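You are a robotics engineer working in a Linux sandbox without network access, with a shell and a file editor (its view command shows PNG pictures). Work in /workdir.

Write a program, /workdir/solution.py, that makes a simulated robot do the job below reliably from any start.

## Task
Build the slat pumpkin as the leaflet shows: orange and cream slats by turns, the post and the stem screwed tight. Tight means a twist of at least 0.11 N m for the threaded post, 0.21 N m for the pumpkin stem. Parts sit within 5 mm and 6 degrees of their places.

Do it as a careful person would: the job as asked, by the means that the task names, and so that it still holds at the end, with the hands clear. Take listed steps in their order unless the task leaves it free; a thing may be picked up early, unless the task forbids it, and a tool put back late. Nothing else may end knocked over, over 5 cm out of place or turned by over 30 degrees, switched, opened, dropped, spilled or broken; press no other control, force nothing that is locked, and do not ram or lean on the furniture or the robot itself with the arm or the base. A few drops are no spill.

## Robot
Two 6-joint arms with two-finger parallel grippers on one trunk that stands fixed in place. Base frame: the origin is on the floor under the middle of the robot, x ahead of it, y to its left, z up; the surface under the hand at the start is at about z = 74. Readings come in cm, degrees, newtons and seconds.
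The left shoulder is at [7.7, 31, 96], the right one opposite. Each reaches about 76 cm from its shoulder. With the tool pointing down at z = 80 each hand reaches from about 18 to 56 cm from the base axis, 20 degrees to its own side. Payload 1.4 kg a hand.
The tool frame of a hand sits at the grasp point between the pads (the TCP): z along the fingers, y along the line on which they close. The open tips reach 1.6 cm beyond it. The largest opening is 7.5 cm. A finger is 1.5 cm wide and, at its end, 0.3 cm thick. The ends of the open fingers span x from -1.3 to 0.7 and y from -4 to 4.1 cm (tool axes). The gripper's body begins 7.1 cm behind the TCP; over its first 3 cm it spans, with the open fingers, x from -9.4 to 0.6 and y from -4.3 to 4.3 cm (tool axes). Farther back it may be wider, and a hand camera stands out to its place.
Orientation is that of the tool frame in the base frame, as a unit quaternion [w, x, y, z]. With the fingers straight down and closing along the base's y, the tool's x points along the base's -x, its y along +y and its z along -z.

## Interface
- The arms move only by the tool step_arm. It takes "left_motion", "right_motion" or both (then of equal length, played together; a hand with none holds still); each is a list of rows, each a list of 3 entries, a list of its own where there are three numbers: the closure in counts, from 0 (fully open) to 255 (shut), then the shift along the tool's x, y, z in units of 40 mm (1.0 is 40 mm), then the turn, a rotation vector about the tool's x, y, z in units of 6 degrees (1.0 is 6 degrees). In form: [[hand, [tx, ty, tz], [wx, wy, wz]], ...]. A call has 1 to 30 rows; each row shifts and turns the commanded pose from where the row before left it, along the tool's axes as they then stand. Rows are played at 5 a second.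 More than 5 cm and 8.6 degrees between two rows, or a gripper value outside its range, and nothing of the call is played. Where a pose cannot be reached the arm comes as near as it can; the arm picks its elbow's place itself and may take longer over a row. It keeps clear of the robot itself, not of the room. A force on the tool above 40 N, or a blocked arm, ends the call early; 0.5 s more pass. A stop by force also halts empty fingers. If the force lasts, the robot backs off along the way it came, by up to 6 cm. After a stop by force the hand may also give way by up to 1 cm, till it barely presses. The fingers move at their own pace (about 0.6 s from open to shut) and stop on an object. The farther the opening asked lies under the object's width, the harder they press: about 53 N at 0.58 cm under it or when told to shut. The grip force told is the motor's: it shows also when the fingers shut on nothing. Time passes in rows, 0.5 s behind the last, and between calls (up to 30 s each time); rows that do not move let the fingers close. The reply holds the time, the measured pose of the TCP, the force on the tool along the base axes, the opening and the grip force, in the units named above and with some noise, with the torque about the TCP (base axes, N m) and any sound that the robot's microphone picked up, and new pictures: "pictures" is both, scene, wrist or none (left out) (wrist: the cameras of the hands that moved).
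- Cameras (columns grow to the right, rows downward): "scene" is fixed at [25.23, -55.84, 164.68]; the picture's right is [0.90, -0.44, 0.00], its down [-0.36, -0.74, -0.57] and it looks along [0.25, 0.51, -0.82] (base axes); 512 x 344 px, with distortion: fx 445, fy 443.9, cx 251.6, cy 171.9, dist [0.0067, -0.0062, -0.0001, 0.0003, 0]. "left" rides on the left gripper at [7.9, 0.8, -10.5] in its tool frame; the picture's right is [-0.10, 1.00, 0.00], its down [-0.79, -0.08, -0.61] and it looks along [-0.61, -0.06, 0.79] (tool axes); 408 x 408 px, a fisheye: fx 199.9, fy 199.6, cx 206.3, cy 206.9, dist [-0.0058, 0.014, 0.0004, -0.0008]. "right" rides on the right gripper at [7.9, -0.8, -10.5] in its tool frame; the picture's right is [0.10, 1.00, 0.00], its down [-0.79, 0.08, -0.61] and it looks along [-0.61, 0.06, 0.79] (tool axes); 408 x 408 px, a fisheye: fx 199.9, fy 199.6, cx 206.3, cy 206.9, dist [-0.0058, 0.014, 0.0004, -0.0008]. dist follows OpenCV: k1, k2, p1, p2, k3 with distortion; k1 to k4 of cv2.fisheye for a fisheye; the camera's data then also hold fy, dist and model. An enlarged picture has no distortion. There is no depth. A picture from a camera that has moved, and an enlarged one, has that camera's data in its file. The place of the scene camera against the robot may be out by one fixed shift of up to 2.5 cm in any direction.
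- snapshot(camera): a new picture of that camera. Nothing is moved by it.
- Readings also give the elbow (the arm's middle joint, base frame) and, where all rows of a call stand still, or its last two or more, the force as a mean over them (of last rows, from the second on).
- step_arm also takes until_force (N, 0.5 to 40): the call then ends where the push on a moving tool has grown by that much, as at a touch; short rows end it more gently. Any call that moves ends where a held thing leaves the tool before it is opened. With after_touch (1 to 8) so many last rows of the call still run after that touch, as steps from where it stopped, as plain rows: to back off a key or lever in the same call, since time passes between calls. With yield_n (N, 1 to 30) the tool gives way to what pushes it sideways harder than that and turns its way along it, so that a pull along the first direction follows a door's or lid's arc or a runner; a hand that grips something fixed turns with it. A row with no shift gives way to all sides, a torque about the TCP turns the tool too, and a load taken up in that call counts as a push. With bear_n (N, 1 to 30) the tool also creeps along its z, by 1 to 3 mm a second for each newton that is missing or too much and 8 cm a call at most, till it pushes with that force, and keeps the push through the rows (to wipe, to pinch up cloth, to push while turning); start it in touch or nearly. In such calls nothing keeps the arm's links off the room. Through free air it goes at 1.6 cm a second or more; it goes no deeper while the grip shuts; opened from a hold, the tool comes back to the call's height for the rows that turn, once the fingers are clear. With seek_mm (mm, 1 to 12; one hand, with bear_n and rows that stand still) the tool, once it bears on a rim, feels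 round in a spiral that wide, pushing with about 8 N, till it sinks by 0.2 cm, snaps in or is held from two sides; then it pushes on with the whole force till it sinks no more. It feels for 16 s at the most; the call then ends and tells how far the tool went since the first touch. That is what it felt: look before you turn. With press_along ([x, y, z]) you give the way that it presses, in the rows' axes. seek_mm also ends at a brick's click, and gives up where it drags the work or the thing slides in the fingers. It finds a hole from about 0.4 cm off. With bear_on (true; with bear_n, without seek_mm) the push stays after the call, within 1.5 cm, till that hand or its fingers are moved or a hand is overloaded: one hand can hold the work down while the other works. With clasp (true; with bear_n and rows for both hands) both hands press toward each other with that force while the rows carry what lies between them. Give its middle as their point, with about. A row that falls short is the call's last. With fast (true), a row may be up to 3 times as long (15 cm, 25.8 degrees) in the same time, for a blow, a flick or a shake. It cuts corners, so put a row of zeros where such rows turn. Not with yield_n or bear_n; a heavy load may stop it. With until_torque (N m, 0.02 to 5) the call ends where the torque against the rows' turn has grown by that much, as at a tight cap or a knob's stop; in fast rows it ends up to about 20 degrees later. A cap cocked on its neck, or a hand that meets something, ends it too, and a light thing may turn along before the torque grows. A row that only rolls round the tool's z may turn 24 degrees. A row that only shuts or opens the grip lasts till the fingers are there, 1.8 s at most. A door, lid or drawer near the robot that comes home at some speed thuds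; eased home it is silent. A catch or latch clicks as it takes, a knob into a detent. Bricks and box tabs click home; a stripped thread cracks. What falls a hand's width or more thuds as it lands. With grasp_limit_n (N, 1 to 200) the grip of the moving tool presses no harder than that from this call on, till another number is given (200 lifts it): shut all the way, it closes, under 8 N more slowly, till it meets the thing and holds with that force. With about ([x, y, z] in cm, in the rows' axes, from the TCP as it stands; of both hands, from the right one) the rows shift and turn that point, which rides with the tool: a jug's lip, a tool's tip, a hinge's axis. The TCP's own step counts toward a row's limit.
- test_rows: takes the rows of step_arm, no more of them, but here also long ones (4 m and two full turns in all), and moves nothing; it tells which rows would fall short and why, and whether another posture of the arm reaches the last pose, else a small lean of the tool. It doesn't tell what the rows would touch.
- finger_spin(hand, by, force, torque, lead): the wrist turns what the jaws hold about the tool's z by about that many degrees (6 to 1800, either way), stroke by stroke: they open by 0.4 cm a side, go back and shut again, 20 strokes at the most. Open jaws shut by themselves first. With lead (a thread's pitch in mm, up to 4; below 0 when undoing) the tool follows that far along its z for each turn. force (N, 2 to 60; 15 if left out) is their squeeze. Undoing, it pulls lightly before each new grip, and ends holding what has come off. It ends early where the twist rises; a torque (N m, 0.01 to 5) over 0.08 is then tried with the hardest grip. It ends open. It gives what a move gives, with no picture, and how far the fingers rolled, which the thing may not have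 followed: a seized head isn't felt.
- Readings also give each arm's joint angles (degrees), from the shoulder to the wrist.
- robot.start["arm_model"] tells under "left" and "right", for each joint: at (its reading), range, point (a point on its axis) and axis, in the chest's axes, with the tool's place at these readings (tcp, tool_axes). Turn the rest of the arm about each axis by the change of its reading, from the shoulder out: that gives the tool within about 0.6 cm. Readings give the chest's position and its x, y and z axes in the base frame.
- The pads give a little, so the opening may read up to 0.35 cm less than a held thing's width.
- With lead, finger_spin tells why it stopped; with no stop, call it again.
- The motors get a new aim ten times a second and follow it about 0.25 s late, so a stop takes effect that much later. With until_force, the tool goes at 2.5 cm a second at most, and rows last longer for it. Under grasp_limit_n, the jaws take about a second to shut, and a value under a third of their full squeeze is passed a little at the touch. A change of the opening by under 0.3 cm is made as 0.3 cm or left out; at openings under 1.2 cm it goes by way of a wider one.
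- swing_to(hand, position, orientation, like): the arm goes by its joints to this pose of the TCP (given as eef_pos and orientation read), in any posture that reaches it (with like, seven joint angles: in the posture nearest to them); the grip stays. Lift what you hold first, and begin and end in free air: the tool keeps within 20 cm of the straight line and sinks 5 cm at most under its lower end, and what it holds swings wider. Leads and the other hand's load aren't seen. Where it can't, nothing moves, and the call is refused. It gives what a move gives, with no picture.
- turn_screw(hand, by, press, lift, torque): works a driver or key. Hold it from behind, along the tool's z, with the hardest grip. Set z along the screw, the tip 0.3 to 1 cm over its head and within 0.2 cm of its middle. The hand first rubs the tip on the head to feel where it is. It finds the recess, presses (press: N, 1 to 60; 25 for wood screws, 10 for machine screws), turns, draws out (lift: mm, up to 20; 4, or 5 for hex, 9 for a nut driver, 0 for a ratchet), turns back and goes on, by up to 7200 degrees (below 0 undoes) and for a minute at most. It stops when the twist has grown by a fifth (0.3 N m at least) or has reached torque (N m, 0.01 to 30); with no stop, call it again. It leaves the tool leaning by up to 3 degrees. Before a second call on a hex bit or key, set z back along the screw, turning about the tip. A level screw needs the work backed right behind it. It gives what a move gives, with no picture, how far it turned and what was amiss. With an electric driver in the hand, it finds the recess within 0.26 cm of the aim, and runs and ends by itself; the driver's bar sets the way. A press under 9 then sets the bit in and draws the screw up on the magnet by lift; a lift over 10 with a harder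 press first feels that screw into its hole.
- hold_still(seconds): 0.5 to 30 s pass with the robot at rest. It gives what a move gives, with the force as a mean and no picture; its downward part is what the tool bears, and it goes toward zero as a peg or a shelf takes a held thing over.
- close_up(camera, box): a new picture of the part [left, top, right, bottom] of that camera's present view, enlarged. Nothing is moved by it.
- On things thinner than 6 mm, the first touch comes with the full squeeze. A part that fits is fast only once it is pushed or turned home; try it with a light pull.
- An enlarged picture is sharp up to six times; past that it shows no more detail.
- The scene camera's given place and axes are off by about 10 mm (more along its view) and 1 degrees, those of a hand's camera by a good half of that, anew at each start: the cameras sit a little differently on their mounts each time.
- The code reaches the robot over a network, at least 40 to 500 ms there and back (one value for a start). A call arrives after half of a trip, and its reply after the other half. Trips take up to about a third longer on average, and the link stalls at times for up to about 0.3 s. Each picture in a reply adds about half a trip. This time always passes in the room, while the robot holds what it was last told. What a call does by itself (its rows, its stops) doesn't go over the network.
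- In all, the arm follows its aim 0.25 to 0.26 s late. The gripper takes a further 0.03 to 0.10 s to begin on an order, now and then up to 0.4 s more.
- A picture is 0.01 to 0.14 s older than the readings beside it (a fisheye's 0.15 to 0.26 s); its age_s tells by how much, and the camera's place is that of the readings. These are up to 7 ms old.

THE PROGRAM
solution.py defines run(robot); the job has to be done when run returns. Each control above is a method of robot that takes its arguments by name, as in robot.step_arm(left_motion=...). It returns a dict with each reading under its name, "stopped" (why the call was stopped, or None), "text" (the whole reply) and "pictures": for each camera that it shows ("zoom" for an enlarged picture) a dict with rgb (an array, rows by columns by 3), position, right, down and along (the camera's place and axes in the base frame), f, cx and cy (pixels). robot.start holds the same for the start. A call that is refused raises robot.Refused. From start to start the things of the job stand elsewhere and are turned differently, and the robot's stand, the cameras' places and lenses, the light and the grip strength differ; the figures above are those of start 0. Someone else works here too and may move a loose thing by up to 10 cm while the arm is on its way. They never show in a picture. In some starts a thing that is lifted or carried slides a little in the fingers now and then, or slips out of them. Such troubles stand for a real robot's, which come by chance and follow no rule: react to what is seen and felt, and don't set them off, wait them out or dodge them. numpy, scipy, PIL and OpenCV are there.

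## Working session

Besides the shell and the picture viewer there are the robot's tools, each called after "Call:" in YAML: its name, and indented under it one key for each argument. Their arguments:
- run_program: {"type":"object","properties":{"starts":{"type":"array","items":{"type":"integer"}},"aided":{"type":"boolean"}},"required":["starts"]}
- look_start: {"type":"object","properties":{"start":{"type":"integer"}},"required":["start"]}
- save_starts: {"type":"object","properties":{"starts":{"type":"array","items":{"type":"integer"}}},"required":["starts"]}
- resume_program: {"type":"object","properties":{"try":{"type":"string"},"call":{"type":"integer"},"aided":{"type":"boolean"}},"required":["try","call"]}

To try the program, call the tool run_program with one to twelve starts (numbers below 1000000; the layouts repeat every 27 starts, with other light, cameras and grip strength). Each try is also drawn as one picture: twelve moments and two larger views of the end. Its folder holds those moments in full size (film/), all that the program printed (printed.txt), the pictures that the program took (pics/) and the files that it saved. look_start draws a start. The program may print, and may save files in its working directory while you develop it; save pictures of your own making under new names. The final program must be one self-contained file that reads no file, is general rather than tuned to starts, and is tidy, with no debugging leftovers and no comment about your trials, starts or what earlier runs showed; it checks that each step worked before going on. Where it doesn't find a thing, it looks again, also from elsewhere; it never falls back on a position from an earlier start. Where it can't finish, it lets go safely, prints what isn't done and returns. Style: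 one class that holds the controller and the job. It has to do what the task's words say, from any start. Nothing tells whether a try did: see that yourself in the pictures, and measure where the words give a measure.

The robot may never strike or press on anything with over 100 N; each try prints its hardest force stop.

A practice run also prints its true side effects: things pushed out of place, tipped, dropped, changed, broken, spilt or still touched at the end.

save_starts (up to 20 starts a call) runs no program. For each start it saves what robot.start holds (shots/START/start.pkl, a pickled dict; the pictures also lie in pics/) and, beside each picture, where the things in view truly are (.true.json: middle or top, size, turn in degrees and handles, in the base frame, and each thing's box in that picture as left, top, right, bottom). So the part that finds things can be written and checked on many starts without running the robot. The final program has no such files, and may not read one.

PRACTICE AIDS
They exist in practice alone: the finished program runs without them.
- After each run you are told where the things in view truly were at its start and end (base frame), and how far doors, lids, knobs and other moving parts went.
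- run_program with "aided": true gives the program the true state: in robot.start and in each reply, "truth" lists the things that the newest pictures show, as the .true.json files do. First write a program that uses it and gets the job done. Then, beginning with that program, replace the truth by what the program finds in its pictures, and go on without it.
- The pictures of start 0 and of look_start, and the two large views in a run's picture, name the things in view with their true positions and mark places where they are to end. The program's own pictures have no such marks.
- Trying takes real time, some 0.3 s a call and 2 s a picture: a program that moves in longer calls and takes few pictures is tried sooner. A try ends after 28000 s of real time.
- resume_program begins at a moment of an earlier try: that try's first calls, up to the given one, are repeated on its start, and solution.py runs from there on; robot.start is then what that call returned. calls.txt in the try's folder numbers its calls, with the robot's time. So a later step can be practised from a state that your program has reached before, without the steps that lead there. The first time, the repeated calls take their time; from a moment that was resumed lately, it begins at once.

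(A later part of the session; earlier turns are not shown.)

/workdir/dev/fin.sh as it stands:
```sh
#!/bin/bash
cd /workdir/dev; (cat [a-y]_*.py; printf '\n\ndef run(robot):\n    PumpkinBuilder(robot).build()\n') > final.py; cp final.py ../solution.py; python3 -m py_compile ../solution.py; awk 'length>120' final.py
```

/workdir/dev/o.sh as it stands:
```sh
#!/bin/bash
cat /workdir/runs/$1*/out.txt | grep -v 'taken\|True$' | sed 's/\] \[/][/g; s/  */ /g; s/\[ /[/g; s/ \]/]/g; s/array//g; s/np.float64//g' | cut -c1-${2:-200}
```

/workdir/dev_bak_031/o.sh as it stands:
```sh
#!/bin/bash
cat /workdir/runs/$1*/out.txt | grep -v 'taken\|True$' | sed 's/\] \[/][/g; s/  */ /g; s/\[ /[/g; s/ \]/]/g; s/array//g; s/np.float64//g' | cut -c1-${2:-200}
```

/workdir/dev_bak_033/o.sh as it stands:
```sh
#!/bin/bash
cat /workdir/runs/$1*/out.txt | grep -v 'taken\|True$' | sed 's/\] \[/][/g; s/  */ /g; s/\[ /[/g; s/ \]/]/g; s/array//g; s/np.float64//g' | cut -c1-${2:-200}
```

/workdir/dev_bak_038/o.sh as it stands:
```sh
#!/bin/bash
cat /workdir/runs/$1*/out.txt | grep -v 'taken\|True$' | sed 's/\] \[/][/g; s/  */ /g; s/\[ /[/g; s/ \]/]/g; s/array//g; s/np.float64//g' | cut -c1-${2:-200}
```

Call:
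run_program:
  starts: [454701,127,116]

```text
start 454701: the program ran to its end; ended at 1734 s after 987 calls; force stops 0; side effects: none; picture: runs/050_start454701/film.png
truly, at the start (base frame, cm): slotted disc middle [41.8, 12.5, 75.8], turned 95.0 degrees; orange pumpkin slat middle [50.5, 38.7, 81.7], turned 0.0 degrees; cream pumpkin slat middle [50.5, 34.6, 81.7], turned 0.0 degrees; orange pumpkin slat middle [50.5, -16.4, 81.7], turned 0.0 degrees; cream pumpkin slat middle [50.5, 26.4, 81.7], turned 0.0 degrees; orange pumpkin slat middle [50.5, 30.5, 81.7], turned 0.0 degrees; cream pumpkin slat middle [50.5, -12.3, 81.7], turned 0.0 degrees; orange pumpkin slat middle [50.5, 22.3, 81.7], turned 0.0 degrees; cream pumpkin slat middle [50.5, -28.7, 81.7], turned 0.0 degrees; orange pumpkin slat middle [50.5, -24.6, 81.7], turned 0.0 degrees; cream pumpkin slat middle [50.5, -20.5, 81.7], turned 0.0 degrees; leaf cap middle [65.7, -19.3, 75.1], turned 86.0 degrees; threaded post middle [62.5, 25.0, 82.2], turned -90.0 degrees; pumpkin stem middle [58.7, 15.9, 76.4], turned 67.0 degrees; cone pick middle [22.5, -61.5, 78.1], turned -90.0 degrees; bow tie joiner middle [45.5, 51.9, 75.6], turned -90.0 degrees
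truly, at the end (base frame, cm): slotted disc middle [28.7, 0.6, 75.8], turned -65.0 degrees; orange pumpkin slat middle [26.5, 5.3, 82.1], turned 115.0 degrees; cream pumpkin slat middle [33.9, 1.3, 82.1], turned 8.0 degrees; orange pumpkin slat middle [23.6, 0.0, 82.1], turned -173.0 degrees; cream pumpkin slat middle [30.9, -4.1, 82.1], turned -64.0 degrees; orange pumpkin slat middle [32.5, 4.2, 82.1], turned 43.0 degrees; cream pumpkin slat middle [29.7, 5.8, 82.1], turned 80.0 degrees; orange pumpkin slat middle [33.3, -1.9, 82.1], turned -29.0 degrees; cream pumpkin slat middle [24.9, -2.9, 82.1], turned -138.0 degrees; orange pumpkin slat middle [27.7, -4.5, 82.1], turned -100.0 degrees; cream pumpkin slat middle [24.1, 3.2, 82.1], turned 151.0 degrees; leaf cap middle [28.7, 0.7, 89.5], turned 150.0 degrees; threaded post middle [28.7, 0.6, 84.1], turned 118.0 degrees; pumpkin stem middle [28.7, 0.6, 93.0], turned 161.0 degrees; cone pick middle [22.5, -61.5, 78.1], turned -90.0 degrees; rose pick middle [30.8, -61.4, 77.0], turned -90.0 degrees
done

start 127: the program ran to its end; ended at 1584 s after 969 calls; force stops 0; side effects: none; picture: runs/050_start127/film.png
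truly, at the start (base frame, cm): slotted disc middle [47.9, 5.2, 75.8], turned -93.0 degrees; orange pumpkin slat middle [50.5, 38.7, 81.7], turned 0.0 degrees; cream pumpkin slat middle [50.5, 34.6, 81.7], turned 0.0 degrees; orange pumpkin slat middle [50.5, -16.4, 81.7], turned 0.0 degrees; cream pumpkin slat middle [50.5, 26.4, 81.7], turned 0.0 degrees; orange pumpkin slat middle [50.5, 30.5, 81.7], turned 0.0 degrees; cream pumpkin slat middle [50.5, -12.3, 81.7], turned 0.0 degrees; orange pumpkin slat middle [50.5, 22.3, 81.7], turned 0.0 degrees; cream pumpkin slat middle [50.5, -28.7, 81.7], turned 0.0 degrees; orange pumpkin slat middle [50.5, -24.6, 81.7], turned 0.0 degrees; cream pumpkin slat middle [50.5, -20.5, 81.7], turned 0.0 degrees; leaf cap middle [63.9, -8.2, 75.1], turned -10.0 degrees; threaded post middle [62.5, 25.0, 82.2], turned -90.0 degrees; pumpkin stem middle [68.3, 4.5, 76.4], turned -168.0 degrees; cone pick middle [22.5, -61.5, 78.1], turned -90.0 degrees; rose pick middle [30.8, -61.4, 77.0], turned -90.0 degrees
truly, at the end (base frame, cm): slotted disc middle [28.7, 1.4, 75.8], turned -76.0 degrees; orange pumpkin slat middle [32.7, -2.0, 82.1], turned -40.0 degrees; cream pumpkin slat middle [24.3, -1.4, 82.1], turned -148.0 degrees; orange pumpkin slat middle [33.2, 4.1, 82.1], turned 32.0 degrees; cream pumpkin slat middle [24.7, 4.7, 82.1], turned 140.0 degrees; orange pumpkin slat middle [26.8, -3.4, 82.1], turned -112.0 degrees; cream pumpkin slat middle [30.0, -3.7, 82.1], turned -76.0 degrees; orange pumpkin slat middle [23.5, 1.8, 82.1], turned 176.0 degrees; cream pumpkin slat middle [30.7, 6.2, 82.1], turned 68.0 degrees; orange pumpkin slat middle [27.5, 6.4, 82.1], turned 104.0 degrees; cream pumpkin slat middle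 [33.9, 1.0, 82.1], turned -4.0 degrees; leaf cap middle [28.7, 1.4, 89.5], turned -41.0 degrees; threaded post middle [28.7, 1.4, 84.1], turned -65.0 degrees; pumpkin stem middle [28.7, 1.4, 93.0], turned 124.0 degrees; cone pick middle [22.5, -61.5, 78.1], turned -90.0 degrees; rose pick middle [30.8, -61.4, 77.0], turned -90.0 degrees
done

start 116: the program ran to its end; ended at 2058 s after 1018 calls; force stops 0; side effects: none; picture: runs/050_start116/film.png
truly, at the start (base frame, cm): slotted disc middle [42.5, 11.7, 75.8], turned -76.0 degrees; orange pumpkin slat middle [50.5, 38.7, 81.7], turned 0.0 degrees; cream pumpkin slat middle [50.5, 34.6, 81.7], turned 0.0 degrees; orange pumpkin slat middle [50.5, -16.4, 81.7], turned 0.0 degrees; cream pumpkin slat middle [50.5, 26.4, 81.7], turned 0.0 degrees; orange pumpkin slat middle [50.5, 30.5, 81.7], turned 0.0 degrees; cream pumpkin slat middle [50.5, -12.3, 81.7], turned 0.0 degrees; orange pumpkin slat middle [50.5, 22.3, 81.7], turned 0.0 degrees; cream pumpkin slat middle [50.5, -28.7, 81.7], turned 0.0 degrees; orange pumpkin slat middle [50.5, -24.6, 81.7], turned 0.0 degrees; cream pumpkin slat middle [50.5, -20.5, 81.7], turned 0.0 degrees; leaf cap middle [66.8, -24.7, 75.1], turned 96.0 degrees; threaded post middle [62.5, 25.0, 82.2], turned -90.0 degrees; pumpkin stem middle [57.3, -1.2, 76.4], turned -130.0 degrees; cone pick middle [22.5, -61.5, 78.1], turned -90.0 degrees; rose pick middle [30.8, -61.4, 77.0], turned -90.0 degrees
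truly, at the end (base frame, cm): slotted disc middle [27.5, -0.3, 75.8], turned 58.0 degrees; orange pumpkin slat middle [30.2, 4.2, 82.1], turned 59.0 degrees; cream pumpkin slat middle [32.3, 1.7, 82.1], turned 23.0 degrees; orange pumpkin slat middle [24.1, 3.7, 82.1], turned 131.0 degrees; cream pumpkin slat middle [30.9, -4.2, 82.1], turned -49.0 degrees; orange pumpkin slat middle [32.6, -1.5, 82.1], turned -13.0 degrees; cream pumpkin slat middle [27.1, 4.9, 82.1], turned 95.0 degrees; orange pumpkin slat middle [27.9, -5.5, 82.1], turned -85.0 degrees; cream pumpkin slat middle [24.8, -4.7, 82.1], turned -121.0 degrees; orange pumpkin slat middle [22.7, -2.2, 82.1], turned -158.0 degrees; cream pumpkin slat middle [22.4, 1.0, 82.1], turned 167.0 degrees; leaf cap middle [27.6, -0.3, 89.5], turned -51.0 degrees; threaded post middle [27.5, -0.3, 84.1], turned 53.0 degrees; pumpkin stem middle [27.5, -0.3, 93.0], turned 13.0 degrees; cone pick middle [22.5, -61.5, 78.1], turned -90.0 degrees; rose pick middle [30.8, -61.4, 77.0], turned -90.0 degrees
done
```

```bash
cd /workdir/dev; for s in 454701 127 116; do echo == $s; ./o.sh 050_start$s 110 | grep 'SLIDE post'; ./o.sh 050_start$s 110 | sed -n '/STEP the leaf/,$p' | grep 'SLIDE\|GRIP\|INJECT\|part \|ONSTUD\| > \|Error'; done
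```

```text
== 454701
[97 171] SLIDE post 0.25 ahead 0.27 False
[101 183] SLIDE post 0.19 ahead 0.15 False
[688 1172] part stem (([58.84, 16.42, 73.8]), ([0.14, -0.37, 43.89]))
[692 1179] part cap (([65.58, -20.27, 73.54]), ([0.03, 0.48, 85.25]))
[695 1188] part cap (([65.53, -19.68, 73.6]), ([0.1 , 0.3 , 84.95]))
[703 1205] part cap (([59.78, -21.15, 73.56]), ([0.09, 0.34, 86.19]))
[706 1214] part cap (([59.69, -20.86, 73.55]), ([-0. , 0.42, 86.16]))
[706 1214] INJECT
[713 1225] SLIDE cap 0.51 ahead 0.54 False
[718 1234] GRIP cap right 64 28 7.49 False
[722 1240] part cap (([59.75, -21.12, 73.59]), ([0.05, 0.39, 86.12]))
[725 1249] part cap (([59.63, -20.66, 73.55]), ([-0.03, 0.49, 86.08]))
[725 1249] INJECT
[732 1261] SLIDE cap 0.5 ahead 0.32 False
[732 1261] GRIP cap right 64 28 5.26 [-0.24 0. 0.05]
[736 1269] SLIDE cap 0.51 ahead 0.32 False
[736 1269] SLIDE cap 0.51 ahead 0.32 False
[749 1290] part cap (([34.93, -24.27, 73.86]), ([-0.06, 0.57, 22.25]))
[752 1298] part cap (([35.16, -24.01, 73.75]), ([-0.18, 0.35, 22.15]))
[759 1308] SLIDE cap 0.09 ahead 0.41 False
[759 1308] GRIP cap right 21 16 5.26 [-0.35 -0. 0.14]
[763 1316] SLIDE cap 0.1 ahead 0.42 False
[768 1325] ONSTUD cap
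[780 1344] part stem (([58.83, 16.58, 73.67]), ([0.47, -0.02, 3.71]))
[783 1350] part stem (([58.61, 16.49, 73.55]), ([0.37, -0.26, -0.73]))
[783 1350] INJECT
[791 1362] SLIDE stem 0.65 ahead 0.36 False
[796 1370] GRIP stem left -14 18 4.99 False
[800 1374] part stem (([58.72, 16.4 , 73.71]), ([0.4 , 0.01, 3.14]))
[803 1381] part stem (([58.45, 16.09, 73.55]), ([0.4 , -0.22, -0.19]))
[803 1381] INJECT
[811 1391] SLIDE stem 0.65 ahead 0.26 False
[811 1391] GRIP stem left -15 18 2.65 [-0.3 0. -0.51]
[814 1398] SLIDE stem 0.6 ahead 0.14 False
[814 1398] SLIDE stem 0.6 ahead 0.14 False
[827 1418] part stem (([35.22, 24.52, 74.01]), ([0.51, -0.02, 14.62]))
[830 1424] part stem (([35.07, 24.12, 73.83]), ([0.43, -0.34, 14.58]))
[837 1433] SLIDE stem -0.04 ahead 0.01 False
[837 1433] GRIP stem left -11 16 2.61 [-0.08 0. -0.13]
[840 1439] SLIDE stem 0.02 ahead 0.03 False
[848 1452] ONSTUD stem
== 127
[81 132] SLIDE post -0.1 ahead 0.12 False
[85 144] SLIDE post -0.11 ahead 0.04 False
[660 1044] part stem (([68.27, 5.26, 73.76]), ([0.22, -0.26, -10.73]))
[664 1050] part cap (([64.14, -9.17, 73.27]), ([0.65, 0.82, 169.32]))
[667 1059] part cap (([64.02, -8.69, 73.68]), ([0.04, 0.36, 168.88]))
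[667 1059] INJECT
[674 1069] SLIDE cap 0.35 ahead 0.29 False
[679 1077] GRIP cap right -10 40 7.49 False
[683 1081] part cap (([63.85, -8.91, 73.35]), ([0.54, 0.62, 168.91]))
[686 1089] part cap (([63.83, -8.83, 73.67]), ([0.02, 0.39, 168.28]))
[686 1089] INJECT
[694 1100] SLIDE cap 0.72 ahead -0.05 False
[694 1100] GRIP cap right -5 38 5.04 [-0.06 -0. 0.22]
[697 1107] SLIDE cap 0.76 ahead 0.01 False
[697 1107] SLIDE cap 0.76 ahead 0.01 False
[710 1128] part cap (([34.61, -24.56, 73.81]), ([-0.14, 0.45, -3.77]))
[713 1135] part cap (([34.86, -24.24, 73.78]), ([-0.23, 0.23, -3.55]))
[720 1145] SLIDE cap 0.02 ahead 0.37 False
[720 1145] GRIP cap right -4 16 5.28 [-0.41 0. 0.06]
[724 1152] SLIDE cap 0.04 ahead 0.37 False
[732 1165] ONSTUD cap
[744 1184] part stem (([68.18, 5.4 , 73.82]), ([0.23, -0.21, -11.19]))
[747 1189] part stem (([68.37, 5.17, 73.67]), ([0.24, -0.29, 35.45]))
[747 1189] INJECT
[754 1198] SLIDE stem 0.17 ahead 0.09 False
[759 1206] GRIP stem left -22 46 5.04 False
[763 1210] part stem (([68.43, 4.68, 73.75]), ([0.18, -0.26, -16.87]))
[766 1215] part stem (([68.54, 4.45, 73.67]), ([0.11, -0.29, 27.62]))
[766 1215] INJECT
[773 1225] SLIDE stem 0.53 ahead 0.01 False
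[773 1225] GRIP stem left -22 48 2.68 [-0.55 0. -0.26]
[776 1231] SLIDE stem 0.58 ahead 0.08 False
[776 1231] SLIDE stem 0.58 ahead 0.08 False
[789 1252] part stem (([34.8 , 24.81, 74.02]), ([0.54, 0.03, 5.94]))
[792 1257] part stem (([35.09, 24.65, 73.84]), ([0.56, -0.11, 6.33]))
[799 1265] SLIDE stem 0.12 ahead -0.06 False
[799 1265] GRIP stem left -10 16 2.6 [0.06 -0. -0.04]
[802 1271] SLIDE stem 0.14 ahead -0.04 False
[816 1292] ONSTUD stem
== 116
[82 167] SLIDE post -0.14 ahead -0.01 False
[87 181] SLIDE post -0.1 ahead -0.0 False
[682 1338] part stem (([57.17, -1.22, 73.77]), ([0.05, -0.25, 27.]))
[686 1346] part cap (([66.84, -24.64, 73.73]), ([0.15, 0.31, 97.73]))
[689 1357] part cap (([67. , -24.54, 73.8]), ([-0.11, 0.41, 97.48]))
[697 1376] part cap (([62.59, -24.94, 74.08]), ([0.07, 0.2 , 95.57]))
[700 1388] part cap (([62.62, -24.72, 73.92]), ([-0.16, 0.77, 95.02]))
[700 1388] INJECT
[709 1403] SLIDE cap -0.11 ahead 0.39 False
[714 1414] GRIP cap right -60 26 7.48 False
[718 1420] part cap (([61.93, -25.16, 73.78]), ([0.17, 0.3 , 95.62]))
[721 1431] part cap (([62.41, -24.97, 73.98]), ([-0.21, 0.71, 94.89]))
[721 1431] INJECT
[729 1445] SLIDE cap -0.02 ahead 0.52 False
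[729 1445] GRIP cap right -60 22 5.26 [-0.47 0. -0.24]
[733 1456] SLIDE cap 0.04 ahead 0.6 False
[733 1456] SLIDE cap 0.04 ahead 0.6 False
[746 1481] part cap (([35.11, -24.07, 73.79]), ([-0.01, 0.32, 156.34]))
[749 1490] part cap (([35.01, -23.8 , 73.86]), ([-0.32, 0.29, 156.39]))
[756 1503] SLIDE cap 0.01 ahead 0.4 False
[756 1503] GRIP cap right -23 16 5.26 [-0.48 0. 0.08]
[760 1512] SLIDE cap 0.02 ahead 0.42 False
[771 1534] ONSTUD cap
[782 1552] part stem (([57.3 , -1.02, 73.91]), ([-0.15, -0.21, 28.28]))
[785 1559] part stem (([57.37, -0.71, 73.88]), ([-0.09, -0.27, 29.45]))
[785 1559] INJECT
[793 1572] SLIDE stem 0.75 ahead 0.48 False
[798 1582] GRIP stem right 29 24 4.96 False
[802 1587] part stem (([57.54, -0.82, 74.]), ([-0.12, -0.37, -15.35]))
[805 1594] part stem (([57.59, -0.46, 73.89]), ([-0.11, -0.23, 29.22]))
[805 1594] INJECT
[814 1610] SLIDE stem 0.58 ahead 0.4 False
[814 1610] GRIP stem right 30 24 2.69 [-0.32 0. -0.46]
[817 1618] SLIDE stem 0.63 ahead 0.55 False
[817 1618] SLIDE stem 0.63 ahead 0.55 False
[830 1643] part stem (([34.94, -24.3 , 74.04]), ([-0.59, -0.09, 1.63]))
[833 1649] part stem (([34.89, -24.02, 73.95]), ([-0.58, 0.1 , 43.78]))
[840 1661] SLIDE stem 0.02 ahead 0.05 False
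[840 1661] GRIP stem right 11 16 2.6 [-0.07 -0. -0.02]
[843 1670] SLIDE stem 0.02 ahead 0.05 False
[851 1684] ONSTUD stem
```

```bash
cd /workdir; rm -rf dev_bak_050; mkdir dev_bak_050; cp dev/[a-z]_*.py dev_bak_050/; cd dev; ./fin.sh; cp final.py ../dev_bak_050/; wc -l ../solution.py; python3 -m pyflakes ../solution.py 2>&1 | head; grep -n "open(\|pickle\|truth\|print(\|^class \|^import\|^from" ../solution.py; python3 - <<'E'
import ast,re
s=open('/workdir/solution.py').read(); t=ast.parse(s)
names=[n.name for n in ast.walk(t) if isinstance(n,ast.FunctionDef)]+[x.id for n in t.body if isinstance(n,ast.Assign) for g in n.targets for x in ast.walk(g) if isinstance(x,ast.Name)]
print('unused:',[n for n in names if len(re.findall(r'\b'+n+r'\b',s))<2])
E
sed -n '/def grip_part/,/def plan_pull/p;/def put_aside/,/def fit_post/p;/def let_go/,$p' ../solution.py; ls /workdir/runs | sed 's/.*start//' | sort -un | tr '\n' ' '
```

```text
1751 ../solution.py
python3.13: No module named pyflakes
5:from itertools import product
6:from types import SimpleNamespace
8:import cv2
9:import numpy as np
10:from scipy.optimize import least_squares
11:from scipy.spatial.transform import Rotation
607:class PumpkinBuilder:
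1740:            print('The pumpkin is built.')
1742:            print(f'Stopped: {trouble}. Not done: {", ".join(name for name, _ in steps)}.')
1747:                print(f'The {arm.name} hand could not be parked: {trouble}.')
unused: ['__init__']
    def grip_part(self, part, pose, arm, yaw, pitch):
        """Shuts the fingers on a standing part and lifts it. Gives whether they hold it well."""
        def grip(up=0.0):
            return tool_pose(carry(pose, [0, 0, part.grip + up]) - part.short * outward(yaw), yaw, pitch)

        pose = self.approach(arm, part, pose, shifted(grip(5.5), -3 * outward(yaw)))
        if pose is None:
            return False
        arm.closure = closure_for(part.opening)
        self.glide(arm, grip(4.8), pace=1.2, rest=0)
        self.land(arm, grip(2.5), grip(), pace=0.6)
        self.settle(arm, grip())
        if abs(self.set_fingers(arm, 0) - part.width) < 0.45:
            held = inverse(self.hand(arm)) @ upright(pose[:3, 3], heading(pose[:3, 0]) if part is CAP else yaw)
            held = shifted(held, [0, -carry(held, [0, 0, part.grip])[1], 0])
            self.lift(arm, 3.5, pace=0.7)
            if self.holds(arm):
                view = self.close_up(arm, carry(self.hand(arm) @ held, part.edges[:, 0]), 30)
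                if not slid_too_far(part, track_held([view], self.hand(arm), part, held)):
                    arm.load, arm.held = part.edges, held
                    return True
                self.glide(arm, grip(part.slide / 2), pace=0.4)
        self.release(arm, part.opening)
        self.lift(arm, 5)
        return False

    def plan_pull(self, pose):
    def put_aside(self, arm):
        """Sets what the hand holds on the table beside the pumpkin. Gives the place."""
        self.lift(arm, 3)
        spot = self.holding(arm, [35, 24 * arm.side, TABLE], 0)
        spot = shifted(spot, (TABLE + self.hang(arm, spot) - spot[2, 3]) * UP)
        self.travel(arm, shifted(spot, 2.5 * UP))
        self.land(arm, shifted(spot, 1.5 * UP), shifted(spot, -0.5 * UP))
        place = self.carried(arm)[:2, 3]
        self.release(arm, min(7.5, self.width(arm) + 2.0))
        self.lift(arm, 5)
        return place

    def bring(self, part, places, action):
        """Fetches a part and sets it on by this action, anew if it slips. Gives the hand that did it."""
        for _ in range(4):
            arm = self.fetch(part, places)
            if part is POST:
                self.lift(arm, CLEAR - 1 - self.carried(arm)[2, 3], pace=0.9)
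            try:
                self.persist(action, arm, part)
                return arm
            except RuntimeError:
                if not self.holds(arm):
                    self.release(arm, 7.5)
                elif arm.held is not None and slid_too_far(part, arm.held):
                    places = [self.put_aside(arm), *places]
                else:
                    raise
        raise RuntimeError(f'the {part.name} keeps slipping out')

    def fit_post(self):
    def let_go(self, arm):
        """Sets down whatever the hand holds, beside the pumpkin, and parks the hand."""
        if arm.load is not None and self.holds(arm):
            self.put_aside(arm)
        elif arm is self.busy:
            self.release(arm, min(7.5, self.width(arm) + 1.5))
            self.lift(arm, 5)
        if arm is self.busy:
            self.park(arm)

    def steps(self):
        return [('the disc', self.place_disc), ('the post', self.fit_post),
                ('the orange slats', lambda: self.fit_slats('orange')),
                ('the cream slats', lambda: self.fit_slats('cream')),
                ('the leaf cap', self.fit_cap), ('the stem', self.fit_stem)]

    def build(self):
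        steps, troubles = self.steps(), (RuntimeError, LookupError, ValueError, cv2.error, self.robot.Refused)
        try:
            while steps:
                steps[0][1]()
                steps.pop(0)
            print('The pumpkin is built.')
        except troubles as trouble:
            print(f'Stopped: {trouble}. Not done: {", ".join(name for name, _ in steps)}.')
        for arm in sorted((self.left, self.right), key=lambda arm: arm is not self.busy):
            try:
                self.let_go(arm)
            except troubles as trouble:
                print(f'The {arm.name} hand could not be parked: {trouble}.')


def run(robot):
    PumpkinBuilder(robot).build()
0 1 2 3 4 5 6 7 8 9 12 13 15 16 17 18 19 21 24 26 27 37 38 40 41 42 45 47 48 49 50 51 52 55 56 57 59 60 62 65 66 67 70 71 73 94 100 101 102 103 104 105 106 107 108 109 110 111 112 113 114 115 116 117 118 119 120 121 122 123 124 125 126 127 128 134 141 148 161 54024 94447 203022 280236 443367 454701 637114 660568 826630 940595 
```

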